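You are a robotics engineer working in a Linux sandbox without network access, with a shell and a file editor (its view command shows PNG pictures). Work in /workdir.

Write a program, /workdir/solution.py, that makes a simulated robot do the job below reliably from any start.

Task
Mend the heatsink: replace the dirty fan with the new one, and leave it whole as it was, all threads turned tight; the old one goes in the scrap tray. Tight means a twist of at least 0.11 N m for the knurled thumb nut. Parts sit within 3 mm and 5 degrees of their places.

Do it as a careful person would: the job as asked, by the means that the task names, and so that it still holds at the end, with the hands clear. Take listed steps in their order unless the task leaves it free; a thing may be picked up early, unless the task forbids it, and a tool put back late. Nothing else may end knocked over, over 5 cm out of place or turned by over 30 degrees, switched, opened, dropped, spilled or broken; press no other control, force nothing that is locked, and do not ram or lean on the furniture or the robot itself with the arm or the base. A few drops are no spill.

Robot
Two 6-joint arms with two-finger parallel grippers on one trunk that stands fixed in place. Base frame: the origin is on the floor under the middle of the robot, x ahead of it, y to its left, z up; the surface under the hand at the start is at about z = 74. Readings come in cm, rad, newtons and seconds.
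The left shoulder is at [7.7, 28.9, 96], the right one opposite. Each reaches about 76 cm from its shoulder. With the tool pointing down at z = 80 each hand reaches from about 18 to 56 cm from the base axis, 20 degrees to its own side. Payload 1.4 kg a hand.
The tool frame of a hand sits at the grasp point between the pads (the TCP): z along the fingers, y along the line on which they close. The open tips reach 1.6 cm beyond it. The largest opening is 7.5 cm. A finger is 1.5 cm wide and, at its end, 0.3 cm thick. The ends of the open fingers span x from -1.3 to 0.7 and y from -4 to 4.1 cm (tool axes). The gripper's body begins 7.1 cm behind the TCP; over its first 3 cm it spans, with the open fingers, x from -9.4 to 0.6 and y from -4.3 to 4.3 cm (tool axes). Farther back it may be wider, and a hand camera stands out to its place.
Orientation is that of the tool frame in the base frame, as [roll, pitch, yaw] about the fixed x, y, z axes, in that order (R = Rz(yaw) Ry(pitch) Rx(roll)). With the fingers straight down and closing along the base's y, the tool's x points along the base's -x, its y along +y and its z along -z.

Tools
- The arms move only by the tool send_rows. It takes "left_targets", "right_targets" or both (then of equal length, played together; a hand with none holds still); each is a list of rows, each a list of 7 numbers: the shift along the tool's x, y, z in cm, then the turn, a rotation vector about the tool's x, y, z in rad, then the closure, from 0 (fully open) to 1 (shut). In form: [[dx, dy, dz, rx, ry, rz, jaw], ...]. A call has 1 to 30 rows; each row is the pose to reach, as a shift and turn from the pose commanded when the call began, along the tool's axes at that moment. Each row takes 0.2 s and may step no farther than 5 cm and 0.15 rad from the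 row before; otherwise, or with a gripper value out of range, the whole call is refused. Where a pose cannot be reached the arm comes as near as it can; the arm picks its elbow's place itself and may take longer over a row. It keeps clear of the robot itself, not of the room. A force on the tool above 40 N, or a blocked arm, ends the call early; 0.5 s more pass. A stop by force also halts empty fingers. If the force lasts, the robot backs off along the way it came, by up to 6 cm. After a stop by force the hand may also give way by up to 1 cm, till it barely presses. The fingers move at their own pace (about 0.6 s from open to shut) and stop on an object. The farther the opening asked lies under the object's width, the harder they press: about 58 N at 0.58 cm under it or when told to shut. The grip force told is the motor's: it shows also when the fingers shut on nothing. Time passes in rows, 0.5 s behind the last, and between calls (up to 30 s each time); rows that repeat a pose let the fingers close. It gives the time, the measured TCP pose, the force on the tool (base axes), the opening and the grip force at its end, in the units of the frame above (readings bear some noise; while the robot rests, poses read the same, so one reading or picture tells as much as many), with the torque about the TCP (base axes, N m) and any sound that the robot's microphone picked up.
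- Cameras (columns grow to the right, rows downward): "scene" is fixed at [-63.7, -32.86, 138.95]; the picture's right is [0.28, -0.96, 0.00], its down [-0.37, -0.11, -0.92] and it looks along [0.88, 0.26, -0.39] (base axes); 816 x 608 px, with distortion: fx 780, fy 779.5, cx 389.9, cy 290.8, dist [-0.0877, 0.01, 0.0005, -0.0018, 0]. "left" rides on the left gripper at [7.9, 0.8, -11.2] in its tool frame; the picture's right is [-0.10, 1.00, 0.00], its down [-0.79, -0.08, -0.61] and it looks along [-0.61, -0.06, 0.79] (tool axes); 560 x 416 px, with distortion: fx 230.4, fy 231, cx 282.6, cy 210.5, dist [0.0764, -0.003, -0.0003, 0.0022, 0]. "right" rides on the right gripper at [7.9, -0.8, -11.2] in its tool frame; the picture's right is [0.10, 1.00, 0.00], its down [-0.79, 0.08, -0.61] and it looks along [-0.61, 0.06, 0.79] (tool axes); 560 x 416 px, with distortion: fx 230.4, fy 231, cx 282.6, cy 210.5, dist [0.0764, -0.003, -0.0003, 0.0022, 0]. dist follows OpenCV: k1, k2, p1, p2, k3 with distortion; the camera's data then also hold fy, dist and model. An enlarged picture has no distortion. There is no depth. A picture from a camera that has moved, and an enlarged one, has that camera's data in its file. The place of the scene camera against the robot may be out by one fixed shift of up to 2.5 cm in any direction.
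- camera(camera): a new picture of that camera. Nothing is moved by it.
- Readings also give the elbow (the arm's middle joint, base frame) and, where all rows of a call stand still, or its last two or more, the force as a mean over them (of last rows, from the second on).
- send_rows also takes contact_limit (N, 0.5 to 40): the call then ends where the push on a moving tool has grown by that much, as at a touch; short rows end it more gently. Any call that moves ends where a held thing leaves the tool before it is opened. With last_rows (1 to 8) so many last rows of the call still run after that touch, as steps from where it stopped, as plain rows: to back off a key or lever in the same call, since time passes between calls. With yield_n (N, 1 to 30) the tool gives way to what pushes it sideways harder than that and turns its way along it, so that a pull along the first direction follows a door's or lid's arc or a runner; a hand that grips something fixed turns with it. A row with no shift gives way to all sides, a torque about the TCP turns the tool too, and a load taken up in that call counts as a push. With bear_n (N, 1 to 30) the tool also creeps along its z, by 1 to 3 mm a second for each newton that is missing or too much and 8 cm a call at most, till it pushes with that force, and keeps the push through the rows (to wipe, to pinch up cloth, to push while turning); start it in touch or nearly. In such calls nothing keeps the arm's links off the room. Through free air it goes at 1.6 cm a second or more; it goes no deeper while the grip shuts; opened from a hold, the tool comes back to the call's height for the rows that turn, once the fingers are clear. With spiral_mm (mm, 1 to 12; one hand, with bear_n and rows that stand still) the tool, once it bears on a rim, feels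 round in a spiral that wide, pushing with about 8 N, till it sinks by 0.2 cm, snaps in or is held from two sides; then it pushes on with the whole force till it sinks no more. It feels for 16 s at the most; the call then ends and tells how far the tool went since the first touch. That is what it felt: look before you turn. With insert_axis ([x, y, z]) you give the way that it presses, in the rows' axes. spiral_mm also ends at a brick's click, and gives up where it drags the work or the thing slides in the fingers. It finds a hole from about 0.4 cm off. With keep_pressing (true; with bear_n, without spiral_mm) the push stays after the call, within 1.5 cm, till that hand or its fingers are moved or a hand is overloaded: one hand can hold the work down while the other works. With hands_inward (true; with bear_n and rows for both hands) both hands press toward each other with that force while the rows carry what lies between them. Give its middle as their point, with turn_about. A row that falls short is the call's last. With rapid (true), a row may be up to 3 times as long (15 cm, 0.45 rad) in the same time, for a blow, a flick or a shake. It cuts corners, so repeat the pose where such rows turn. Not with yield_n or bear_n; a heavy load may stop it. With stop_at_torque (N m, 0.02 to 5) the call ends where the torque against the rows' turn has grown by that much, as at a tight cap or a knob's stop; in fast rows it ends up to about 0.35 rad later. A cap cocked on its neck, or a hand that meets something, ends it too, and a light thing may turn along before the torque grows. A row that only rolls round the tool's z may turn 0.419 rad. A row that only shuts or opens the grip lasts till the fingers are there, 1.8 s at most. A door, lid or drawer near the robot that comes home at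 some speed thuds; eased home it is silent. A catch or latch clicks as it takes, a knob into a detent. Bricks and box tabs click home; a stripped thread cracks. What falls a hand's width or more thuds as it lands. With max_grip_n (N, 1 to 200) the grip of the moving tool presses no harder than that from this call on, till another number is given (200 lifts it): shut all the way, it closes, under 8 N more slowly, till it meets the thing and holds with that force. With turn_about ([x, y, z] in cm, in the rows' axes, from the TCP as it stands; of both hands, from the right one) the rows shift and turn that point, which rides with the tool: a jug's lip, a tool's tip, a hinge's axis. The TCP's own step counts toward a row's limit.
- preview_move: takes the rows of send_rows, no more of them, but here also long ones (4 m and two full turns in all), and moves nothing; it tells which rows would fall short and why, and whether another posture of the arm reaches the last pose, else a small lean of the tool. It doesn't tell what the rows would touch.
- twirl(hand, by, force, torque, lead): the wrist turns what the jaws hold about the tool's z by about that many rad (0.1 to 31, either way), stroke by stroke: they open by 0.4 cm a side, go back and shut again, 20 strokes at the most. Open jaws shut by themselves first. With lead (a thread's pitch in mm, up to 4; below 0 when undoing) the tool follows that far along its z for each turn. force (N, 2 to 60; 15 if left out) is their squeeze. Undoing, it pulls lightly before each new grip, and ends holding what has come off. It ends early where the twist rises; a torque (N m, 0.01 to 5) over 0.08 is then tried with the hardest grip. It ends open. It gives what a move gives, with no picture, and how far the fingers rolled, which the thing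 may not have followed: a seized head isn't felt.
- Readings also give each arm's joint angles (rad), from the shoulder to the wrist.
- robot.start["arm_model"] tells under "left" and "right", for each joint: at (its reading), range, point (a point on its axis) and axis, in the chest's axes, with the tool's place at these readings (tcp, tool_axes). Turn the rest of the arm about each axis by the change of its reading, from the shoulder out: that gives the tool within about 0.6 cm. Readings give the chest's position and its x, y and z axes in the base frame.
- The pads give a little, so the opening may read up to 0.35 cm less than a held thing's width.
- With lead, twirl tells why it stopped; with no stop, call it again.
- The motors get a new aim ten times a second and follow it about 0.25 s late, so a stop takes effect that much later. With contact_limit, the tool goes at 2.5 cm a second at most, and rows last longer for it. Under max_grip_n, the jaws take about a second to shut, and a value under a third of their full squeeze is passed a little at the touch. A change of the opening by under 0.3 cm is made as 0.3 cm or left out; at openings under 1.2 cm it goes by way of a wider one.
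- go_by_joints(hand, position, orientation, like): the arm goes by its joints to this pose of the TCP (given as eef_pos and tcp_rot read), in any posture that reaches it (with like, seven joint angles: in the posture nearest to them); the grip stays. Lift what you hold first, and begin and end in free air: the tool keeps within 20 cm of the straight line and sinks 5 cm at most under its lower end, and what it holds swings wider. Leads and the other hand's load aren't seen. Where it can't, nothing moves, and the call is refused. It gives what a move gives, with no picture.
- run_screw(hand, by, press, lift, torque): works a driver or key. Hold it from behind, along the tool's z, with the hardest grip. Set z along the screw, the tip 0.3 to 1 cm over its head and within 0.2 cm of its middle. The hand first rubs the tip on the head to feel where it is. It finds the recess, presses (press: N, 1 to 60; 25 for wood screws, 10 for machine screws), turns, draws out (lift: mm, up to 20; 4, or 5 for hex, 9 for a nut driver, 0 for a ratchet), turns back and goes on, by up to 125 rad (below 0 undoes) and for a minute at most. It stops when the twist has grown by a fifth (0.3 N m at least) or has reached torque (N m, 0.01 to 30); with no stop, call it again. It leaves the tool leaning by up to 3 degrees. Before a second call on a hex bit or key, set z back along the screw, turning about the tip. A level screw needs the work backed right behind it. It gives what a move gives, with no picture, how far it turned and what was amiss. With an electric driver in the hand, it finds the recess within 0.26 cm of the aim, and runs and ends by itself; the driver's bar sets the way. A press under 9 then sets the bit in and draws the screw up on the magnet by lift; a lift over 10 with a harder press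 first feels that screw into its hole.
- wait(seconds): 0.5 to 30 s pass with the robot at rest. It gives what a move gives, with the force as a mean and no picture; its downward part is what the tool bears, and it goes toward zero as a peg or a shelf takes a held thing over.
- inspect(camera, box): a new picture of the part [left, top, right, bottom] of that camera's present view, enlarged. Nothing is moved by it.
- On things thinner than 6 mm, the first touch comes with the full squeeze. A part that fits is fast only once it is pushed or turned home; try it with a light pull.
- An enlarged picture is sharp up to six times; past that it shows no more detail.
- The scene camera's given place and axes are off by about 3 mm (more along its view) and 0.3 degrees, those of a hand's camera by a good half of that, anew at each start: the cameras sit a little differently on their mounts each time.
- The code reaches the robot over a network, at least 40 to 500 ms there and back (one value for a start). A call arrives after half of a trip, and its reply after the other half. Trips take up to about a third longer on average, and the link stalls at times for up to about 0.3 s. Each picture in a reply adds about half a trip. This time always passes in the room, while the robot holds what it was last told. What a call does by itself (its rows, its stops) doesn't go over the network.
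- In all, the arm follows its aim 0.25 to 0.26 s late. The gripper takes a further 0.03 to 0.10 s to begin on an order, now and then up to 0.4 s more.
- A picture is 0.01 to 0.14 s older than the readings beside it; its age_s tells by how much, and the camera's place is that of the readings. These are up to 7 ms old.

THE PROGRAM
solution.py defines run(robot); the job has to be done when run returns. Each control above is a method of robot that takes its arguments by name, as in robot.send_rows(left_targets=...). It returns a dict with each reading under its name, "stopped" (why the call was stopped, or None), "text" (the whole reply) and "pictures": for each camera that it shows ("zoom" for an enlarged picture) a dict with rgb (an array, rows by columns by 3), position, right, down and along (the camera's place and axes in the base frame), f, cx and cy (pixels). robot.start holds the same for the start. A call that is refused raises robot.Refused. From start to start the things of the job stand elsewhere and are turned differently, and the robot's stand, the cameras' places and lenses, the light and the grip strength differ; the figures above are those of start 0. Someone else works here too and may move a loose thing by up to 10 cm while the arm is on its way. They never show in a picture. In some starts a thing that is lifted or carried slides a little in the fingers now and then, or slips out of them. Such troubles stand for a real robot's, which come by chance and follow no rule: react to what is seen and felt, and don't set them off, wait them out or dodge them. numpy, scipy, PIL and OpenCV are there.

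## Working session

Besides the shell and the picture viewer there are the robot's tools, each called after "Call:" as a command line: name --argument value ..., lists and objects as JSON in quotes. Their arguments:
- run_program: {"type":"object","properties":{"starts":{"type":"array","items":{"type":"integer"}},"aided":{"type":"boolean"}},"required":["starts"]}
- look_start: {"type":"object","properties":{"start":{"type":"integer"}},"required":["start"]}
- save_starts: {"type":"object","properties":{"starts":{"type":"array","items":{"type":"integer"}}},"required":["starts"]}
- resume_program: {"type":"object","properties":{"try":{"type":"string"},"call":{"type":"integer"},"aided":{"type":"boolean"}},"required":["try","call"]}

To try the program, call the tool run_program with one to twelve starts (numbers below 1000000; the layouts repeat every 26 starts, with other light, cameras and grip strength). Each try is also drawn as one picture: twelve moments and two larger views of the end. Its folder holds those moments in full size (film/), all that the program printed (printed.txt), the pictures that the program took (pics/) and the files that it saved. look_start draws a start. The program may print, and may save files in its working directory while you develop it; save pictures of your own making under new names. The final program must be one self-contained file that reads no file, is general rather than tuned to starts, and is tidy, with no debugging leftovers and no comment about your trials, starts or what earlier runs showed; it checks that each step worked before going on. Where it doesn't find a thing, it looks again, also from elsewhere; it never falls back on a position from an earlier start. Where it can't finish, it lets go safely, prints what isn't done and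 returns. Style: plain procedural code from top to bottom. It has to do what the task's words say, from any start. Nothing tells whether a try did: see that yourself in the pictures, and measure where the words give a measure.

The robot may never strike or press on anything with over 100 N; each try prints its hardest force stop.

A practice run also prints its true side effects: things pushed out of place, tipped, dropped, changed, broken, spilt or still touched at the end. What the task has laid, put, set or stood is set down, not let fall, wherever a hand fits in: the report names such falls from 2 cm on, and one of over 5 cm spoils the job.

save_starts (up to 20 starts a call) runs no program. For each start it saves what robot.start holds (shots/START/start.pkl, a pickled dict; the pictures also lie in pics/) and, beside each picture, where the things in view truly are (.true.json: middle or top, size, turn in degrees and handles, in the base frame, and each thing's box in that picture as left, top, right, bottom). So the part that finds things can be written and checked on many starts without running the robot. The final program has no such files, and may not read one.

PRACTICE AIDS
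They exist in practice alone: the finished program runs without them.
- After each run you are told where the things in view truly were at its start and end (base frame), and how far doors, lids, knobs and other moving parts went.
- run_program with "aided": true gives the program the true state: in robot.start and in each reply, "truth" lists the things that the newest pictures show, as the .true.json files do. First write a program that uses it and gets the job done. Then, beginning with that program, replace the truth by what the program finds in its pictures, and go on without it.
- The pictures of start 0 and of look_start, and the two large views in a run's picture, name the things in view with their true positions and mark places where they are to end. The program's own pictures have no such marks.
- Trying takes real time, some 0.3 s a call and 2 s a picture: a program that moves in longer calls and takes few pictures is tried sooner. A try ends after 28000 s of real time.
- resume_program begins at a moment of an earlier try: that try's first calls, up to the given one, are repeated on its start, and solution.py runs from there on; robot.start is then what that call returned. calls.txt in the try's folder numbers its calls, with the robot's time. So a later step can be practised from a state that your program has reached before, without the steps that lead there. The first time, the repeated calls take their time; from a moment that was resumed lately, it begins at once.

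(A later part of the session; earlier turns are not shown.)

```bash
cd /workdir && cat src/d_arm.py src/e_look.py
```

```text
# ---------------------------------------------------------------- the arms
# The arms are not where they read. A Kalman filter learns their errors, and the heatsink's place,
# from every picture of the heatsink's base plate.

S = {}
JOINTS = [0, 1, 3, 4, 5, 6]
PER_ARM = 36


def reading(reply, hand):
    return pose(Rotation.from_euler('xyz', reply[hand + '_tcp_rot']).as_matrix(), reply[hand + '_eef_pos'])


def camera_pose(picture):
    return rigid([picture['right'], picture['down'], picture['along']], picture['position'])


def setup(robot):
    S.update(robot=robot, errors=np.zeros(2 * PER_ARM + 3), doubt=np.eye(2 * PER_ARM + 3), things={}, detours=[])
    for i, hand in enumerate(HANDS):
        lens, tool = robot.start['pictures'][hand], reading(robot.start, hand)
        mount = inv(tool) @ camera_pose(lens)
        S[hand] = dict(name=hand, model=robot.start['arm_model'][hand], lens=lens, given=mount, mount=mount,
                       columns=np.arange(PER_ARM) + i * PER_ARM, command=tool, adrift=True, width=7.5,
                       load=None, barred=[], looks=0, gauged=False, trained=False)
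    note(robot.start)


def note(reply):
    for hand in HANDS:
        if hand + '_tcp_rot' in reply:
            S[hand].update(read=reading(reply, hand), joints=np.array(reply[hand + '_joint angles'])[JOINTS],
                           opening=reply[hand + '_opening'], twist=reply[hand + '_torque'][2])
    return reply


def call(control, **arguments):
    return note(getattr(S['robot'], control)(**arguments))


def chain(arm, joints):
    """Tool pose, Jacobian, joint axes and points on them at these joint angles."""
    model, T, axes, points = arm['model'], pose(p=(0, 0, 96)), [], []
    for i, angle in zip(JOINTS, joints):
        axis, point = unit(np.array(model['axis'][i])), np.array(model['point'][i])
        axes.append(T[:3, :3] @ axis)
        points.append(app(T, point))
        R = rotv(axis * (angle - model['at'][i]))
        T = T @ pose(R, point - R @ point)
    T, axes, points = T @ rigid(model['tool_axes'], model['tcp']), np.array(axes), np.array(points)
    return T, np.vstack([np.cross(axes, T[:3, 3] - points).T, axes.T]), axes, points


def bearing(arm, place):
    d = place[:2] - np.array(arm['model']['point'][0][:2])
    return np.degrees(np.arctan2(d[1], d[0]))


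def heading(arm, T):
    """The tool's turn about the vertical, counted from the side on which the wrist can reach it."""
    ahead = bearing(arm, T[:3, 3])
    return ahead + wrap(np.degrees(np.arctan2(-T[0, 1], T[1, 1])) - ahead)


def joints_for(arm, T):
    """Joint angles for tool pose T, and how far they keep from their stops (below 0: out of reach)."""
    ahead, sense = bearing(arm, T[:3, 3]), arm['model']['axis'][0][2]
    joints = np.array([sense * rad(ahead), 0.6, 1.3, 1.2, 1.57, sense * rad(ahead - heading(arm, T))])
    low, high = np.array(arm['model']['range'])[JOINTS].T
    for _ in range(20):
        tool, J = chain(arm, joints)[:2]
        miss = diff(T, tool)
        if abs(miss).max() < 1e-3:
            return joints, min(((joints - low) * [1, 1, 0.6, 1, 1, 1]).min(),
                               ((high - joints) * [1, 1, 1, 2, 1, 1.5]).min())
        step = np.linalg.solve(J.T @ J + 1e-9 * np.eye(6), J.T @ miss)
        joints = joints + step * min(1, 0.4 / abs(step).max())
    return joints, -1.0


def lever(offset):
    """How a small shift and turn about a point moves a frame at this offset from it."""
    A = np.eye(6)
    A[:3, 3:] = np.cross(np.eye(3), offset).T
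    return A


def sensitivity(arm, joints):
    """How the tool's pose depends on the errors: the joints' offsets, scales and sag, the arm's
    stand, the tool's seat, and a part that holds only near the present posture."""
    T, J, axes, points = chain(arm, joints)
    middle = [0.5, 0.7, 1.2, 1.3, 1.57, 0]
    sag = (np.cross(points[5] - points, [0, 0, -1.0]) * axes).sum(1)
    F = np.zeros((6, len(S['errors'])))
    F[:, arm['columns']] = np.c_[J * rad(2), J * (joints - middle) * rad(0.2), J * sag * rad(0.06),
                                 lever(T[:3, 3] - [42, 0, 80]) * np.repeat([0.5, rad(0.5)], 3),
                                 np.kron(np.eye(2), T[:3, :3]) * np.repeat([0.05, rad(0.3)], 3),
                                 np.diag([0.1, 0.1, 0.06, rad(0.15), rad(0.15), rad(0.15)])]
    return F, J


def where(arm):
    """The tool's true pose as well as it is known, with the play in the shoulder."""
    F, J = sensitivity(arm, arm['joints'])
    lag = np.linalg.solve(J, diff(arm['command'], arm['read']))[0]
    return shift(arm['read'], F @ S['errors'] - J[:, 0] * rad(0.14) * np.tanh(lag / rad(0.1)))


def aim(arm, T, rounds=2):
    """The command that takes the tool to the true pose T."""
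    command = T
    for _ in range(rounds):
        command = shift(T, -sensitivity(arm, joints_for(arm, command)[0])[0] @ S['errors'])
    return command


def learn(arm, seen, information):
    """Updates the errors and the heatsink's place from the pose in which the heatsink was seen.
    The other things were placed against the heatsink and follow it, unless it has really moved."""
    sink, P = S['things']['sink'], S['doubt']
    miss = diff(seen, sink['pose'])
    H = -lever(sink['pose'][:3, 3] - where(arm)[:3, 3]) @ sensitivity(arm, arm['joints'])[0]
    H[[0, 1, 5], [-3, -2, -1]] = 1, 1, rad(3)
    noise = 0.5 * np.linalg.inv(information + 1e-3 * np.eye(6)) + np.diag([0.01] * 3 + [0.0005] * 3) ** 2
    surprise = miss @ np.linalg.solve(H @ P @ H.T + noise, miss)
    moved = arm['trained'] and (surprise > 40 or P[-1, -1] > 4)
    P[-3:, -3:] += np.eye(3) * (4 if moved else 1e-4)
    gain = P @ H.T @ np.linalg.inv(H @ P @ H.T + noise)
    S['errors'] += gain @ miss
    S['doubt'] = P - gain @ H @ P
    x, y, turn = S['errors'][-3:]
    middle = sink['pose'][:3, 3]
    change = pose(rz(3 * turn), middle + [x, y, 0]) @ pose(p=-middle)
    for thing in [sink] if moved else S['things'].values():
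        if not thing['mounted']:
            thing['pose'] = change @ thing['pose']
    S['errors'][-3:] = 0
    DBG['learn'] = (miss, surprise)


def path(arm, A, B, step):
    """Poses from A to B, at most step cm and 0.14 rad apart, that keep the wrist off its stop."""
    a, b = heading(arm, A), heading(arm, B)
    level = rz(-a) @ A[:3, :3]
    lean, way = logr(rz(-b) @ B[:3, :3] @ level.T), B[:3, 3] - A[:3, 3]
    n = int(max(norm(way) / step, norm(lean + [0, 0, rad(b - a)]) / 0.14)) + 1
    return [pose(rz(a + (b - a) * s) @ rotv(lean * s) @ level, A[:3, 3] + way * s) for s in np.arange(1, n + 1) / n]


def send(arm, commands, step=3.0, **options):
    """Runs the arm through the commands; raises RuntimeError if it is stopped or falls short."""
    commands = [C for A, B in zip([arm['command']] + commands, commands) for C in path(arm, A, B, step)]
    while commands:
        batch, commands, before = commands[:30], commands[30:], arm['joints']
        rows = [inv(arm['command']) @ C for C in batch]
        rows = [np.r_[R[:3, 3], logr(R[:3, :3]), 1 - arm['width'] / 7.5].tolist() for R in rows]
        reply = call('send_rows', **{arm['name'] + '_targets': rows}, **options)
        arm['command'] = batch[-1]
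        local, fade = arm['columns'][-6:], np.exp(-0.03 - norm(arm['joints'] - before))
        S['errors'][local] *= fade
        S['doubt'][local] *= fade
        S['doubt'][:, local] *= fade
        S['doubt'][local, local] += 1 - fade ** 2
        trouble = reply['stopped'] or next((key for key in reply if 'out of reach' in key), None)
        if trouble:
            arm['barred'].append((batch + commands)[-1])
            arm.update(command=arm['read'], adrift=True)
            raise RuntimeError(trouble)


def move(arm, T, step=0.4):
    send(arm, [aim(arm, T)], step)


def jaws(arm, width, force=200):
    arm['width'] = width
    send(arm, [arm['command']], max_grip_n=force)


def settle(arm, T, tolerance):
    """Takes out what the joints' friction leaves of the way to T."""
    for _ in range(4):
        miss = diff(T, where(arm))
        if norm(miss[:3]) > 1.2:
            raise RuntimeError('the hand is held up')
        if norm(miss[:2]) < tolerance and abs(miss[2]) < 1.5 * tolerance:
            return
        send(arm, [shift(arm['command'], 0.8 * miss)] * 2)


# ---------------------------------------------------------------- getting about

# The room that the robot keeps between a hand and its own body: pairs of balls in the tool's frame.
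HAND_BALLS = ((-0.4, 3.3, 0, 1.5), (-1.8, 3.4, -4.3, 3.2), (-7.5, 4.3, -7, 2.5), (-1, 4.6, -6.7, 2.2),
              (8.5, 1, -11.6, 2.4), (-4.2, 0, -15, 3.8))


def place_of(name):
    thing = S['things'][name]
    return S['things']['sink']['pose'] @ thing['pose'] if thing['mounted'] else thing['pose']


def kind_of(name):
    return 'nut' if 'nut' in name else name


def solid(name, T, margin=0.0):
    a, b, high = SIZE[kind_of(name)]
    return app(T, corners(a + margin, b + margin, high + margin, -margin))


def pinch(point, yaw, tilt):
    """The tool leaning by tilt degrees, with the lowest corners of its fingers level with the point."""
    t = rad(tilt)
    low = max(1.58 * np.cos(t) + 0.7 * np.sin(t), 1.5 * np.cos(t) - 0.45 * np.sin(t))
    return pose(rz(yaw) @ rotv([0, -t, 0]) @ np.diag([-1.0, 1, -1]), point + rz(yaw) @ [-0.12 - 0.01 * tilt, 0, low])


def hand_points(width):
    """Points on the fingers, the gripper's body and the camera, in the tool's frame."""
    fingers = ((0.7, 1.55, 0.3), (-0.45, 1.45, 0.3), (0.7, 0, 0.4), (-1.65, 0, 0.4), (0.7, -2.2, 1),
               (-3.6, -2.2, 1), (0.7, -4.7, 2), (-3, -4.7, 2), (-6.2, -4.7, 2), (-9.7, -5.4, 2))
    camera = ((3.5, -12), (6.2, -12.3), (9.6, -9.7), (11.3, -11.9))
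    return np.array([(x, s * (width / 2 + thick), z) for s in (-1, 1) for x, z, thick in fingers]
                    + [(x, y, z) for x in (-9.4, -7, -4.4, -2, 0.6) for y in (-4.6, -2.3, 0, 2.3, 4.6) for z in (-7.1, -11)]
                    + [(x, y, z) for x, z in camera for y in (-3, 0, 3)])


def rise_needed(T, points, skip=(), gap=0.8):
    """How much higher than T the points must be to clear the things by gap."""
    need = 0.0
    for name, thing in S['things'].items():
        if name not in skip and not thing['mounted'] and name not in (S['left']['load'], S['right']['load']):
            local = app(inv(pose(rz(yaw_of(thing['pose'])), thing['pose'][:3, 3])) @ T, points)
            for a, b, high in [(8, 6.5, 1), (6, 4.2, 5.8), (3.4, 3.4, 11.6)] if name == 'sink' else [SIZE[kind_of(name)]]:
                over = (abs(local[:, 0]) < a + gap) & (abs(local[:, 1]) < b + gap)
                need = max(need, high + gap - local[over, 2].min(initial=99))
    return need


def into_shelf(arm, command, gap, passing=False):
    """How far the hand and its load reach past the front of the robot's shelf.
    A hand that is passing up or down has to keep out from under it, too."""
    balls = np.array([(x, s * y, z, radius) for s in (-1, 1) for x, y, z, radius in HAND_BALLS])
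    if arm['load']:
        balls = np.vstack([balls, np.c_[solid(arm['load'], arm['held']), np.full(8, 0.5)]])
    x, _, z = app(command, balls[:, :3]).T
    beside = np.maximum(z - SHELF_TOP, 0 if passing else np.maximum(SHELF_UNDERSIDE - z, 0))
    room = (balls[:, 3] + gap) ** 2 - beside ** 2
    return (SHELF_FRONT + np.sqrt(abs(room)) - x)[room > 0].max(initial=0)


def before_shelf(arm, T, passing=True):
    """T, drawn out from the shelf as far as needed, and in the plane of the fingers if that leads out."""
    way = np.cross(T[:3, 1], [0, 0, 1])
    way = way / way[0] if abs(way[0]) > 0.5 else np.array([1, 0, 0])
    return shift(T, np.r_[into_shelf(arm, aim(arm, T), 1.3 if passing else 0.3, passing) * way, 0, 0, 0])


def effort(arm, T, width, skip=(), rise=0.0):
    """The cost of working at T and up to rise above it; 30 or more: it collides or is out of reach."""
    command = aim(arm, T, 1)
    margin = min(joints_for(arm, up(command, z))[1] for z in {0.0, rise})
    points = hand_points(width)
    hit = rise_needed(T, points, skip) + into_shelf(arm, command, 0)
    barred = any(norm(diff(command, B) * [1, 1, 0.3, 9, 9, 9]) < 2.2 for B in arm['barred'])
    grounded = app(T, points)[:, 2].min() < TABLE - 0.25
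    return (100 * (margin < 0.08 or grounded) + 30 * (hit > 0) + 10 * hit + 50 * barred + 10 * max(0, 0.45 - margin)
            + abs(heading(arm, T) - bearing(arm, T[:3, 3])) / 150 + max(0, 17 - (T @ arm['mount'])[0, 3]) / 3
            + 4 * into_shelf(arm, command, 0.8, True))


def eased(arm, T):
    """T, leaned outward as far as it takes to keep the wrist off its stop."""
    outward = rz(bearing(arm, T[:3, 3])) @ [0, -1, 0]
    leaning = (shift(T, np.r_[0, 0, 0, rad(a) * outward]) for a in range(0, 41, 4))
    return next((L for L in leaning if joints_for(arm, L)[1] > 0.1), T)


def lift(arm):
    send(arm, [eased(arm, before_shelf(arm, up(arm['command'], z), z > 2)) for z in (1.0, 2.0, 3.0)], 0.6)


def go(arm, T, width=None):
    """Goes up, over whatever is in the way, and down to T."""
    def over_shelf(X):
        command = aim(arm, X, 1)
        return next(z for z in range(40) if not into_shelf(arm, up(command, z), 1.2, True))

    start, points = where(arm), hand_points(max(arm['opening'], width or 0))
    if arm['load']:
        points = np.vstack([points, solid(arm['load'], arm['held'])])
    way = [start] + path(arm, start, T, 1.5)
    z = np.array([X[2, 3] + max(rise_needed(X, points, gap=1.5), over_shelf(X)) for X in way])
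    z = np.max([z, np.r_[z[1:], 0], np.r_[0, z[:-1]]], 0)
    z = np.minimum(np.maximum.accumulate(z), np.maximum.accumulate(z[::-1])[::-1])
    commands = [eased(arm, aim(arm, up(X, height - X[2, 3]))) for X, height in zip(way, z)]
    if z[0] > start[2, 3] + 0.3 or arm['adrift']:
        send(arm, commands[:1], 1.0)
    if arm['adrift']:
        call('go_by_joints', hand=arm['name'], position=commands[0][:3, 3].tolist(),
             orientation=Rotation.from_matrix(commands[0][:3, :3]).as_euler('xyz').tolist(),
             like=np.insert(arm['joints'], 2, 0).tolist())
        arm['adrift'] = False
    if width is not None:
        arm['width'] = width
    send(arm, commands[1:] + [eased(arm, aim(arm, T))] * 3, 1.8)


def park(arm):
    home = pinch(np.array([27, 37 if arm['name'] == 'left' else -37, TABLE + 26]), 0, 0)
    if norm(diff(where(arm), home)[:3]) > 4:
        go(arm, home)


def travel(arm, T, width=None):
    park(S['left' if arm['name'] == 'right' else 'right'])
    go(arm, T, width)


# ---------------------------------------------------------------- looking

ENOUGH = {'sink': 0.8, 'rest': 0.75, 'tray': 0.7, 'new fan': 0.6, 'dirty fan': 0.6, 'filter': 0.55,
          'guard': 0.58, 'nut': 0.45}
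NUT_SLACK = (0.5, 0.5, 0.1, 0.005, 0.005, 0.15)
MAP_MIDDLE, MAP_RADIUS, MAP_CELL = np.array([42, 0, TABLE]), 34, 0.5
MAP_PLACES = MAP_MIDDLE + np.moveaxis(np.mgrid[-68:69, -68:69, 0:1][..., 0], 0, -1) * MAP_CELL
# The left hand's x, y, turn and tilt for looks over the table; the right hand mirrors them.
SURVEY_VIEWS = (((34, 10, -20, 20), (32, 13, -40, 0), (32, 13, 40, 0)),
                ((30, 13, 0, 0), (28, 25, 0, 0), (36, 2, 0, 8), (42, 20, 0, 25)),
                ((26, 2, -80, 0), (26, 2, 80, 0), (44, 0, -30, 20)))
FINGER_SOLIDS = ([(-4.1, 0, -2.65), (-1.75, -0.12, 0.1), (-0.45, -0.14, 1.4), (0.85, -0.1, 1.55),
                  (0.85, 0.25, 1.55), (0.85, 0.75, -1.4), (-4.1, 0.9, -2.65)],
                 [(0.85, 0.75, -1.4), (0.85, 2.1, -4.7), (0.85, 0, -1.4), (-4.1, 0, -2.65), (-6.3, 0, -4.7),
                  (-9.4, 0, -7.1), (-9.4, 3, -7.1), (0.85, 2.6, -7.1)])


def develop(arm, picture, bare=False):
    """The picture with the camera's true pose and, unless bare, the hand and its load masked."""
    tool = where(arm)
    picture = dict(picture, camera=tool @ arm['mount'] @ inv(arm['given']) @ inv(arm['read']) @ camera_pose(picture))
    solids = [app(tool, (np.array(P) + [0, arm['opening'] / 2, 0]) * [1, s, 1]) for P in FINGER_SOLIDS for s in (-1, 1)]
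    solids.append(app(tool, corners(5.3, 9, -5.5, -13) + [-5.3, 0, 0]))
    if arm['load']:
        solids.append(solid(arm['load'], tool @ arm['held'], 0.25))
    return cover(picture, [] if bare else solids)


def snap(arm, points=None):
    """A picture of the hand's camera, enlarged round the points if any are given.
    An arm that is nearly stretched needs time to stop swinging."""
    if arm['joints'][2] < 0.75:
        call('wait', seconds=0.8)
    if points is None:
        return call('camera', camera=arm['name'])['pictures'][arm['name']]
    uv = project(dict(arm['lens'], camera=where(arm) @ arm['mount']), points)
    size = np.array(arm['lens']['rgb'].shape[1::-1])
    low = np.clip(uv.min(0), 0, size - 40)
    box = np.r_[low, np.clip(uv.max(0), low + 40, size)].astype(int).tolist()
    return call('inspect', camera=arm['name'], box=box)['pictures']['zoom']


def calibrate_mount(arm):
    """Finds how the camera sits on the hand from the outline of the fingers."""
    tool = where(arm)
    picture = develop(arm, snap(arm, app(tool, corners(3, arm['opening'] / 2 + 2, 2, -4))), bare=True)
    seen, share, _ = fit(picture, tool, lambda eye: finger_outline(arm['opening']),
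                         (0.4, 0.4, 0.4, 0.006, 0.006, 0.006), (12, 9, 6, 4, 3, 2, 1.5))
    if share > 0.6:
        arm['mount'] = inv(seen) @ tool @ arm['mount']
    return share > 0.75


def stack_outline(eye):
    """The plate, with few points on its shadowy near edges, and whatever is uppermost on the studs."""
    plate = sink_outline(eye)
    top = next((name for name in ('guard', 'filter', 'dirty fan', 'new fan') if name in S['things'] and seated(name)), None)
    if top:
        upper = OUTLINE[top](eye - [0, 0, SEAT[top]])
        upper[:, 2] += SEAT[top]
    else:
        upper = np.vstack([line((x, y, 6.3), (x, y, 9.6), (1, 0, 0), 0, 30, 0.2) for x, y in STUDS.values()])
    return np.vstack([plate[plate[:, 2] > 0.5], plate[plate[:, 2] < 0.5][::5], upper])


def sink_in(arm, raw, radius=0):
    """The heatsink's pose and the fit's information in a picture, or None."""
    picture, sink, spread = develop(arm, raw), place_of('sink'), np.array([1, 1, 1, 0.03, 0.03, 0.05])
    for wide in (False, True) if radius else (False,):
        rough, share, _ = (detect(picture, 'sink', turned(sink, 'sink', 18), radius, 2 * spread) if wide
                           else fit(picture, sink, sink_outline, spread))
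        plain = share >= ENOUGH['sink']
        level = fit(picture, pose(rz(yaw_of(rough)), rough[:3, 3]), sink_outline, spread * [1, 1, 1, 0.01, 0.01, 1])[0]
        fits = [fit(picture, start, stack_outline, 0.4 * spread, (12, 10, 8, 6, 4, 3, 2, 1.5)[first:])
                for start in ((level, rough) if plain else (sink, level, rough)) for first in (0, 4)]
        seen, whole, information = max(fits, key=lambda result: result[1])
        DBG['sink'], DBG['stack'] = share, whole
        if whole > (0.3 if plain else 0.6):
            return seen, information
    return None


def snap_sink(arm):
    sink = place_of('sink')
    return snap(arm, np.vstack([solid('sink', sink, 1.0), app(sink, corners(3.3, 3.3, 11.8))]))


def see_sink(arm):
    """Brings the arm's errors and the heatsink's place up to date. The hand must not touch anything."""
    before, raw = place_of('sink'), snap_sink(arm)
    sight = sink_in(arm, raw, 4)
    if sight is None:
        S['things']['sink']['sure'] = False
        raise RuntimeError('the heatsink is not where it was')
    learn(arm, *sight)
    if arm['trained'] and norm(diff(place_of('sink'), before) * [1, 1, 0, 0, 0, 5]) > 0.6:
        raise RuntimeError('the heatsink has moved')
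    return raw


def remember(name, T, mounted=False):
    S['things'][name] = dict(pose=inv(place_of('sink')) @ T if mounted else T, mounted=mounted, sure=True)


def sight_of(arm, name, expected, spread, radius, raw=None, bare=False):
    """The thing's pose near the expected one, or None."""
    kind = kind_of(name)
    picture = develop(arm, raw or snap(arm, solid(name, expected, 1.0 + 0.4 * radius)), bare)
    if kind == 'nut':
        picture = shrunk(picture, min(1, 22 * norm(picture['camera'][:3, 3] - expected[:3, 3]) / picture['f']))
    if kind in ('rest', 'tray'):
        picture = cover(picture, [solid(other, place_of(other), 0.3) for other in ('guard', 'filter', 'dirty fan', 'sink')
                                  if other in S['things']])
    seen, share, _ = fit(picture, expected, OUTLINE[kind], spread)
    if share < ENOUGH[kind] + 0.15:
        seen, share, _ = max((seen, share, None), detect(picture, kind, turned(expected, kind, 12), radius, spread),
                             key=lambda result: result[1])
    S.update(picture=picture, share=share)
    DBG['sight'] = (picture, seen, share)
    shaded = behind_shelf(picture['camera'][:3, 3], solid(name, expected, 1.0)).any()
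    return seen if share >= ENOUGH[kind] * (0.7 if shaded else 1) and has_tint(picture, seen, kind) else None


def hub_label(T, radius):
    """The writing on the hub of the fan at T, from the last picture, in the fan's own axes."""
    steps = np.arange(-radius, radius, 0.025)
    grid = np.stack(np.meshgrid(steps, steps, [2.44]), -1)[:, :, 0]
    grey = sample(S['picture']['rgb'].astype(np.float32).mean(2), project(S['picture'], app(T, grid)))
    inside = np.hypot(grid[..., 0], grid[..., 1]) < 0.95
    return inside * (cv2.GaussianBlur(grey, (0, 0), 1) - cv2.GaussianBlur(grey, (0, 0), 3))


def locate(arm, name):
    """Looks at a thing from close by and notes its pose; raises RuntimeError if it has left its place."""
    thing, expected = S['things'][name], place_of(name)
    slack = {'nut': NUT_SLACK, 'rest': (0.5, 0.5, 0.2, 0.002, 0.002, 0.03),
             'tray': (0.5, 0.5, 0.2, 0.002, 0.002, 0.03)}.get(kind_of(name), (0.5, 0.5, 0.4, 0.03, 0.03, 0.1))
    seen = sight_of(arm, name, expected, slack, 2.5)
    if seen is None:
        thing['sure'] = False
        arm['barred'] += [] if thing['mounted'] else [arm['command']]
        raise RuntimeError('the %s is not where it was' % name)
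    if name == 'dirty fan' and thing['mounted']:
        S['label'] = hub_label(seen, 0.9)
    remember(name, seen, thing['mounted'])
    return seen


def check_hold(arm, raw=None):
    """Measures how the load lies in the fingers now, if it stands out from its background."""
    name, tool = arm['load'], where(arm)
    if not holds(arm, name):
        raise RuntimeError('the %s has left the fingers' % name)
    slack = (0.3, 0.3, 0.1, 0.01, 0.01, 0.001) if kind_of(name) == 'nut' else (0.3, 0.3, 0.3, 0.1, 0.1, 0.1)
    raw, best = raw or snap(arm, solid(name, tool @ arm['held'], 1.4)), (0, arm['held'])
    for pitch in (0,) if kind_of(name) == 'nut' else (0, -10, 10, -20, 20, -30, 30):
        seen = sight_of(arm, name, tool @ pose(rotv([0, rad(pitch), 0])) @ arm['held'], slack, 1.5 if pitch else 1.0, raw, bare=True)
        if seen is not None and S['share'] > best[0] + 0.05:
            best = S['share'], inv(tool) @ seen
        if best[0] > ENOUGH[kind_of(name)] + 0.08:
            break
    arm['held'] = best[1]


def use(arm):
    """Learns an arm's errors round the heatsink before it first works."""
    if arm['trained']:
        return
    for turn, distance, tilt in ((0, 14, 0), (-65, 12, 0), (65, 12, 0), (0, 12, 24)):
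        point = app(place_of('sink'), (0, 0, 3))
        views = [pinch(point, bearing(arm, point) + k * turn, t) @ pose(p=(0, 0, -distance))
                 for k in (1, 0.5) for t in range(tilt, 41, 8)]
        view = next((T for T in views if effort(arm, T, 7.5) < 3), None)
        if view is not None:
            travel(arm, view, 7.5)
            see_sink(arm)
    arm['trained'] = True


def pick_out(arm, raw, names):
    """Notes those of the big things that show in a wide picture."""
    for name in names:
        picture = develop(arm, raw)
        if name != 'sink':
            sink = place_of('sink')
            picture = cover(picture, [solid('sink', sink, 0.3), app(sink, corners(3.5, 3.5, 11.3))])
        loose = 2.0 if name == 'sink' else 0.6
        guesses = [turned(pose(p=(42, 0, TABLE + z)), name) for z in ((-2, 2) if name == 'sink' else (0,))]
        seen, share, _ = max((detect(picture, name, g, 34, loose * np.array([1, 1, 1, 0.03, 0.03, 0.2])) for g in guesses),
                             key=lambda result: result[1])
        in_view = visible(picture, seen, OUTLINE[name])[4].mean()
        if share > ENOUGH[name] + 0.1 and in_view > (0.75 if name == 'sink' else 0.6):
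            remember(name, pose(rz(yaw_of(seen)), (*seen[:2, 3], TABLE)))


def chart_table(arm, raw):
    """Adds to the map of bare table what this picture shows of it: smooth, bright and joined to the heatsink."""
    image, in_view = from_above(develop(arm, raw), MAP_MIDDLE, MAP_RADIUS, MAP_CELL)
    level = np.log(image + 25)
    slope = np.hypot(cv2.Sobel(level, cv2.CV_32F, 1, 0), cv2.Sobel(level, cv2.CV_32F, 0, 1)).max(2) / 8
    local = abs(app(inv(place_of('sink')), MAP_PLACES))
    ring = in_view & (abs(np.maximum(local[..., 0] - 8, local[..., 1] - 6.5) - 2) < 1)
    if ring.any():
        bright = image.mean(2) > 0.6 * np.percentile(image.mean(2)[ring], 75)
        patches = cv2.connectedComponents(np.uint8(in_view & bright & (slope < 0.035)), connectivity=4)[1]
        S['bare'] = S.get('bare', False) | np.isin(patches, patches[ring & (patches > 0)])


def survey(names):
    """Looks over the table with both hands, from as many places as it takes to find the things."""
    for views in SURVEY_VIEWS:
        for side, arm in ((1, S['left']), (-1, S['right'])):
            for x, y, yaw, tilt in views:
                missing = [name for name in names if not S['things'].get(name, {}).get('sure')]
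                if not missing and arm['looks'] > 2:
                    break
                travel(arm, pinch(np.array([x, side * y, TABLE + 23]), side * yaw, tilt), None if arm['load'] else 7.5)
                arm['looks'] += 1
                if not arm['gauged'] and not arm['trained']:
                    arm['gauged'] = calibrate_mount(arm)
                raw = snap(arm)
                if 'sink' in missing:
                    pick_out(arm, raw, ['sink'])
                    S['doubt'][-3:, -3:] += 9 * np.eye(3)
                sight = S['things'].get('sink', {}).get('sure') and sink_in(arm, raw, 8)
                if sight:
                    learn(arm, *sight)
                    chart_table(arm, raw)
                    pick_out(arm, raw, [name for name in missing if name != 'sink'])
    missing = [name for name in names if not S['things'].get(name, {}).get('sure')]
    if missing:
        raise RuntimeError('not found: ' + ', '.join(missing))
```

```bash
cd /workdir && cat src/f_parts.py
```

```text
# ---------------------------------------------------------------- carrying parts

STUDS = {'first nut': (2.5, 2.5), 'second nut': (-2.5, -2.5)}
STUD_TIP = 9.8
SEAT = {'dirty fan': 5.8, 'new fan': 5.8, 'filter': 8.3, 'guard': 9.0, 'nut': 9.15}
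# How high above a part's foot the fingers end, how wide they open for it, what they read on it,
# and by how much they may miss that height.
GRASP = {'dirty fan': (0.9, 7.5, 5.96, 0.5), 'new fan': (0.9, 7.5, 5.96, 0.5), 'filter': (0.33, 7.5, 5.96, 0.22),
         'guard': (0.27, 7.5, 5.57, 0.35), 'nut': (1.05, 3.6, 1.66, 0.35)}
NUT_TILT = 13


def holder(name):
    return next((S[hand] for hand in HANDS if S[hand]['load'] == name), None)


def holds(arm, name):
    return abs(arm['opening'] - GRASP[kind_of(name)][2]) < 0.25


def on_base(base, T):
    return T if base is None else place_of(base) @ T


def slants(resting):
    """The grasps with which the hand can tip a nut by a quarter turn toward standing."""
    grips = (((0.65, 0, 0.45), 0, -37), ((0.25, 0, 0.3), 180, 51)) if resting is LYING else [
        (rz(side) @ (x, 0, 0.25), side, tilt) for x, tilt in ((0.6, -38), (-0.2, 52)) for side in (0, 180)]
    return [inv(resting) @ pinch(np.array(point), side, tilt) for point, side, tilt in grips]


def grasps_on(name):
    """The tool's poses on a part, each with a cost. Close to the shelf, a fan may be taken off its middle."""
    kind, T = kind_of(name), place_of(name)
    if kind == 'nut' and not stands(T):
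        resting = LYING if lies(T) else HEAD_DOWN
        plain = [inv(resting) @ pinch(np.array([0, 0, 0.3]), side, tilt) for side in (0, 180) for tilt in (0, 20)]
        return [(0, grasp) for grasp in slants(resting) + plain]
    return [(abs(tilt - 10) / 15 + 3 * abs(x), pinch(rz(side) @ (x, 0, GRASP[kind][0]), side, tilt))
            for tilt in ((NUT_TILT, 0, 26, -20) if kind == 'nut' else (8, 0, 16, 24, 31, 37, -10, -22, -34))
            for side in range(0, 360, 45 if kind == 'nut' else 90)
            for x in ((0, -2, 2) if 'fan' in kind and T[0, 3] < 24 else (0,))]


def plan_for(name, base, goals):
    """The least cost, with its arm, its pose on the part and its goal. Goals are (extra cost, pose on base)."""
    kind, arm = kind_of(name), holder(name)
    width, off_studs = GRASP[kind][1], STUD_TIP + 1.2 - SEAT[kind]
    if arm:
        grasps = [(0, arm, inv(arm['held']))]
    else:
        mounted = S['things'][name]['mounted']
        skip, rise = (('sink',), off_studs) if mounted else ((name, ground(place_of(name)[:3, 3], ('rest', 'tray'))[0]), 3.5)
        grasps = [(cost + 0.5 * (not S[hand]['trained']) + effort(S[hand], place_of(name) @ grasp, width, skip, rise), S[hand], grasp)
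                  for hand in HANDS for cost, grasp in grasps_on(name)]
    plan = (100,)
    for cost, arm, grasp in sorted(grasps, key=lambda item: item[0]):
        for extra, goal in goals:
            if cost + extra < plan[0]:
                there = effort(arm, on_base(base, goal) @ grasp, width, (name, base), off_studs if base == 'sink' else 3.0)
                plan = min(plan, (cost + extra + there, arm, grasp, goal), key=lambda item: item[0])
    DBG['plan'] = plan
    return plan


def choose(name, base, goals):
    plan = plan_for(name, base, goals)
    if plan[0] >= 100:
        raise RuntimeError('no arm can take the %s there' % name)
    return plan[1:]


def fetch(name, base, goals):
    """Gets the part into a hand that can take it to one of the goals; gives the arm and the goal."""
    if holder(name):
        arm, _, goal = choose(name, base, goals)
        return arm, goal
    kind = kind_of(name)
    for _ in range(4):
        arm, grasp, goal = choose(name, base, goals)
        use(arm)
        planned, mounted = place_of(name), S['things'][name]['mounted']
        travel(arm, before_shelf(arm, up(planned @ grasp, 3.5)), GRASP[kind][1])
        if mounted:
            see_sink(arm)
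        if norm(diff(locate(arm, name), planned) * [1, 1, 1, 6, 6, 6]) < 1.5:
            break
    move(arm, before_shelf(arm, up(place_of(name) @ grasp, 0.6), False))
    if mounted:
        see_sink(arm)
    part = locate(arm, name)
    move(arm, part @ grasp, 0.2)
    settle(arm, part @ grasp, 0.06 if mounted else 0.1)
    send(arm, [up(arm['command'], diff(arm['read'], arm['command'])[2])])
    jaws(arm, 0, 25)
    DBG['grasp'](diff(where(arm), part @ grasp))
    if not holds(arm, name) or abs(diff(where(arm), part @ grasp)[2]) > GRASP[kind][3]:
        arm['barred'].append(arm['command'])
        raise RuntimeError('the fingers did not close well on the %s' % name)
    arm.update(load=name, held=inv(where(arm)) @ part)
    arm['held'][1, 3] = 0
    move(arm, before_shelf(arm, up(part @ grasp, STUD_TIP + 1.2 - SEAT[kind] if mounted else 2.5)), 0.25)
    remember(name, where(arm) @ arm['held'])
    if mounted:
        see_sink(arm)
    return arm, goal


def let_go(arm, T, mounted=False):
    """Opens the fingers on the load, which rests at T, and lifts the hand clear."""
    name = arm['load']
    if not holds(arm, name):
        raise RuntimeError('the %s has left the fingers' % name)
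    jaws(arm, GRASP[kind_of(name)][1])
    arm['load'] = None
    remember(name, T, mounted)
    lift(arm)


def lay(name, base, goals):
    """Sets a part down at one of the goals and sees that it lies there."""
    just_seen = base is None or not S['things'][base]['sure']
    find(name)
    find(base)
    arm, goal = fetch(name, base, goals)
    travel(arm, up(on_base(base, goal) @ inv(arm['held']), 3.0))
    if not just_seen:
        planned = place_of(base)
        if norm(diff(locate(arm, base), planned)[:2]) > 1.5:
            raise RuntimeError('the %s has moved' % base)
    check_hold(arm)
    target = on_base(base, goal)
    move(arm, up(target @ inv(arm['held']), -0.8 if 'nut' in name and stands(target) else -0.4), 0.25)
    let_go(arm, target)
    seen = locate(arm, name)
    if norm(diff(seen, target)[:2]) > 2 or abs(lean_of(seen) - lean_of(target)) > 10:
        raise RuntimeError('the %s does not lie well' % name)


def load_on_sink(arm):
    """The pose of the load in the heatsink's frame, by sight alone: it holds while the load touches."""
    sight = sink_in(arm, snap_sink(arm))
    if kind_of(arm['load']) != 'nut':
        check_hold(arm)
    return inv(sight[0] if sight else place_of('sink')) @ where(arm) @ arm['held']


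def thread_on(arm, goal, depth, entered):
    """Lowers the load onto the studs' tips and rubs it toward its place until it goes on by entered cm."""
    def tool(height):
        return place_of('sink') @ up(goal, STUD_TIP + height - goal[2, 3]) @ inv(arm['held'])

    travel(arm, tool(1.2))
    for _ in range(5):
        see_sink(arm)
        check_hold(arm)
        move(arm, tool(0.3), 0.2)
        see_sink(arm)
        settle(arm, tool(0.25), 0.07)
        DBG['hover'] = diff(where(arm), tool(0.25))
        send(arm, [up(arm['command'], -0.25 - depth)], 0.15)
        for radius in (0.08, 0.12, 0.16, 0.2, None):
            part = load_on_sink(arm)
            DBG['peck'](part, goal)
            miss = diff(place_of('sink') @ goal, place_of('sink') @ part) * [1, 1, 0, 0, 0, 1]
            if part[2, 3] < STUD_TIP - entered and lean_of(part) < 3 and norm(miss[:2]) < 0.25:
                return
            if radius is None or norm(miss[:2]) > 0.4 or lean_of(part) > 3:
                break
            centre = shift(arm['command'], 0.8 * miss)
            send(arm, [shift(centre, np.r_[rz(a) @ (radius, 0, 0), 0, 0, 0]) for a in range(0, 420, 60)] + [centre])
        move(arm, tool(1.2), 0.3)
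    raise RuntimeError('the %s does not go onto the studs' % arm['load'])


def seated(name):
    T = S['things'][name]['pose']
    return (S['things'][name]['mounted'] and norm(T[:2, 3]) < 0.2 and abs(T[2, 3] - SEAT[name]) < 0.2
            and lean_of(T) < 3 and abs(wrap(yaw_of(T), 90)) < 3)


def read_hub(name):
    """Finds which way round a fan lies, by matching the writing on its hub with that of the old fan."""
    arm = look_at(place_of(name)[:3, 3], 9)
    if arm:
        seen = locate(arm, name)
        DBG['label']([cv2.matchTemplate(hub_label(seen @ spin(a), 1.05), S['label'], cv2.TM_CCOEFF_NORMED).max() for a in (0, 90, 180, 270)])
        remember(name, max((seen @ spin(a) for a in (0, 90, 180, 270)),
                           key=lambda T: cv2.matchTemplate(hub_label(T, 1.05), S['label'], cv2.TM_CCOEFF_NORMED).max()))


def needs_new_grip(name):
    return holder(name) and S['tries'] in (2, 5, 8)


def lay_ready(name):
    lay(name, None, [(cost + abs(yaw_of(inv(place_of('sink')) @ T)) / 15, T) for cost, T in free_places(name)])


def mount(name):
    """Puts a part onto the studs the way round that it belongs, by way of the table if the wrist
    cannot turn it so far at once, and sees that it sits."""
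    find('sink')
    find(name)
    if name == 'new fan' and not holder(name) and not S['things'][name]['mounted']:
        read_hub(name)
    goals = [(20 * (a != 0), pose(rz(a), (0, 0, SEAT[name]))) for a in (0, 90, 180, 270)]
    if needs_new_grip(name) or plan_for(name, 'sink', goals)[0] >= 100:
        lay_ready(name)
    arm, goal = fetch(name, 'sink', goals)
    while abs(yaw_of(goal)) > 1 and S['detours'].count(name) < 2:
        S['detours'].append(name)
        lay_ready(name)
        arm, goal = fetch(name, 'sink', goals)
    thread_on(arm, goal, 0.7, 0.3)
    move(arm, place_of('sink') @ up(goal, -0.4) @ inv(arm['held']), 0.25)
    part = load_on_sink(arm)
    DBG['peck'](part, goal)
    if part[2, 3] > SEAT[name] + 0.3:
        raise RuntimeError('the %s sticks on the studs' % name)
    let_go(arm, place_of('sink') @ goal, mounted=True)
    see_sink(arm)
    locate(arm, name)
    if not seated(name):
        raise RuntimeError('the %s does not sit flat' % name)


def free_places(name):
    """Goals on bare table, with room round them, well within reach."""
    bare = S['bare'].copy()
    for other, thing in S['things'].items():
        if other != name and not thing['mounted'] and not holder(other):
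            local, (a, b, _) = abs(app(inv(thing['pose']), MAP_PLACES)), SIZE[kind_of(other)]
            bare &= np.hypot(local[..., 0], local[..., 1]) > 2.5 if a < 1 else (local[..., 0] > a) | (local[..., 1] > b)
    room = cv2.distanceTransform(np.uint8(bare), cv2.DIST_L2, 5) * MAP_CELL - SIZE[kind_of(name)][0]
    x, y = MAP_PLACES[..., 0], MAP_PLACES[..., 1]
    arms = [holder(name)] if holder(name) else [S[hand] for hand in HANDS]
    reach = np.min([np.hypot(x - a, y - b) for a, b, _ in (arm['model']['point'][0] for arm in arms)], 0)
    cost = (0.5 * np.maximum(0, 7 - room) + 2 * np.maximum(0, 3 - room) + 50 * (room < 1)
            + 0.1 * np.hypot(x - 36, y) + np.maximum(0, 27 - x) + 0.7 * np.maximum(0, reach - 44))
    places = []
    for _ in range(20):
        best = np.unravel_index(cost.argmin(), cost.shape)
        places.append((cost[best], MAP_PLACES[best]))
        cost[np.linalg.norm(MAP_PLACES - MAP_PLACES[best], axis=2) < 3.5] = 1000
    return [(extra - places[0][0], pose(rz(a), place)) for extra, place in places for a in range(0, 360, 45)]


def stand_nut(name):
    """Stands a nut on the table. One that has fallen over is first laid better if no hand can right it at once."""
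    def tipping(T, resting):
        return min(effort(S[hand], T @ grasp, 3.6, (name,), 3.5) for hand in HANDS for grasp in slants(resting))

    for _ in range(4):
        now, goals, fallen = place_of(name), free_places(name), []
        if not stands(now):
            fallen = [(cost + 15 + tipping(T @ LYING, LYING), T @ LYING) for cost, T in goals[:40]]
        if not stands(now) and not lies(now):
            fallen += [(cost + 25, T @ HEAD_DOWN) for cost, T in goals[:16]]
            if not holder(name):
                remember(name, min((now @ spin(a) for a in range(0, 180, 30)), key=lambda T: tipping(T, HEAD_DOWN)))
        lay(name, None, goals + fallen)
        if stands(place_of(name)):
            return
    raise RuntimeError('the %s cannot be stood up' % name)


def ground(place, bases=('sink', 'rest', 'tray')):
    """What a part lies on at this place, and how high above the table."""
    for base in bases:
        if (abs(app(inv(place_of(base)), place))[:2] < SIZE[base][:2]).all():
            return base, {'sink': 1.0, 'rest': 1.1, 'tray': 0.4}[base]
    return None, 0.0


def look_at(spot, distance, turn=0):
    """Points a free hand at a spot, its camera away from the robot's shelf; gives the arm, or None."""
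    def cost(arm, a, tilt, T):
        return (effort(arm, T, 7.5) + tilt / 10 + abs(a - turn) / 50 + (not arm['trained'])
                + max(0, 24 - (T @ arm['mount'])[0, 3]) / 2)

    views = [(S[hand], a, tilt, pinch(spot, bearing(S[hand], spot) + a, tilt) @ pose(p=(0, 0, -distance)))
             for hand in HANDS if not S[hand]['load'] for a in (0, -50, 50, -100, 100) for tilt in (0, 10, 20, 30)]
    arm, _, _, view = best = min(views, key=lambda item: cost(*item))
    if cost(*best) < 30:
        use(arm)
        travel(arm, view, 7.5)
        return arm


def search_round(arm, name, spot):
    """The pose of a part that rests within about 11 cm of the spot, or None. Likely places get a closer look."""
    def view(place, radius):
        known = [solid(other, place_of(other), 0.2) for other, thing in S['things'].items()
                 if kind_of(other) in GRASP and thing['sure'] and not holder(other)]
        cooler = [app(place_of('sink'), box) for box in (corners(4.2, 4, 6, 1), corners(6, 2.8, 4.5, 1))]
        return cover(develop(arm, snap(arm, place + corners(radius, radius, 0))), known + cooler)

    def guesses(place):
        return [turned(pose(p=place) @ resting, kind) for resting in (np.eye(4), LYING, HEAD_DOWN)[:3 if kind == 'nut' else 1]]

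    kind, places = kind_of(name), []
    slack = NUT_SLACK if kind == 'nut' else (1, 1, 0.6, 0.1, 0.1, 0.2)
    picture = view(spot, 9)
    hints = [fit(picture, T, OUTLINE[kind], slack) for group in guesses(spot)
             for T in search(picture, group, OUTLINE[kind], SIZE[kind], 12, 12)]
    for hint, share, _ in sorted(hints, key=lambda result: -result[1]):
        place = np.r_[app(hint, (0, 0, 1.5))[:2], TABLE + ground(hint[:3, 3])[1]]
        if share < 0.3 or len(places) > 2 or any(norm(place - other) < 2 for other in places):
            continue
        places.append(place)
        close = view(place, SIZE[kind][0] + 2.5)
        seen, share, _ = max((detect(close, kind, group, 2.5, slack, 12) for group in guesses(place)), key=lambda result: result[1])
        DBG['hunt'](name, close, seen, share)
        if share > 0.55 and visible(close, seen, OUTLINE[kind])[4].mean() > (0.7 if kind == 'nut' else 0.55):
            return seen
    return None


def hunt(name):
    """Looks for a part on the stack, if it was last there, and then in widening rings on the table.
    A faint sight on the stack counts only if the table shows nothing."""
    kind, last, faint = kind_of(name), place_of(name), None
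    local = inv(place_of('sink')) @ last
    if norm(local[:2, 3]) < 5 and local[2, 3] > 5:
        seat = place_of('sink') @ pose(rz(yaw_of(local)), (*STUDS.get(name, (0, 0)), SEAT[kind]))
        arm = look_at(seat[:3, 3] - [0, 0, 4], 9)
        if arm:
            see_sink(arm)
            faint = sight_of(arm, name, up(seat, 0.2), NUT_SLACK if kind == 'nut' else (1, 1, 1, 0.2, 0.2, 0.2),
                             0.5 if kind == 'nut' else 2.5)
            if faint is not None and S['share'] > 0.6:
                return remember(name, faint, mounted=True)
    for radius, count, turn in ((0, 1, 0), (0, 1, 100), (0, 1, -100), (10, 6, 0), (10, 3, 100), (10, 3, -100), (21, 12, 0)):
        for k in range(count):
            spot = np.r_[last[:2, 3], TABLE + 0.3] + rz(360 * k / count + turn) @ [radius, 0, 0]
            arm = spot[0] > 8 and look_at(np.maximum(spot, [19, -99, 0]), 16, turn)
            seen = search_round(arm, name, np.maximum(spot, [17, -99, 0])) if arm else None
            if seen is not None:
                return remember(name, seen)
    if faint is None:
        raise RuntimeError('the %s is nowhere to be seen' % name)
    remember(name, faint, mounted=True)


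def find(name):
    """Finds a thing again if it has left its place."""
    if name is None or holder(name) or S['things'][name]['sure']:
        return
    if kind_of(name) in GRASP:
        hunt(name)
    else:
        survey([name])
```

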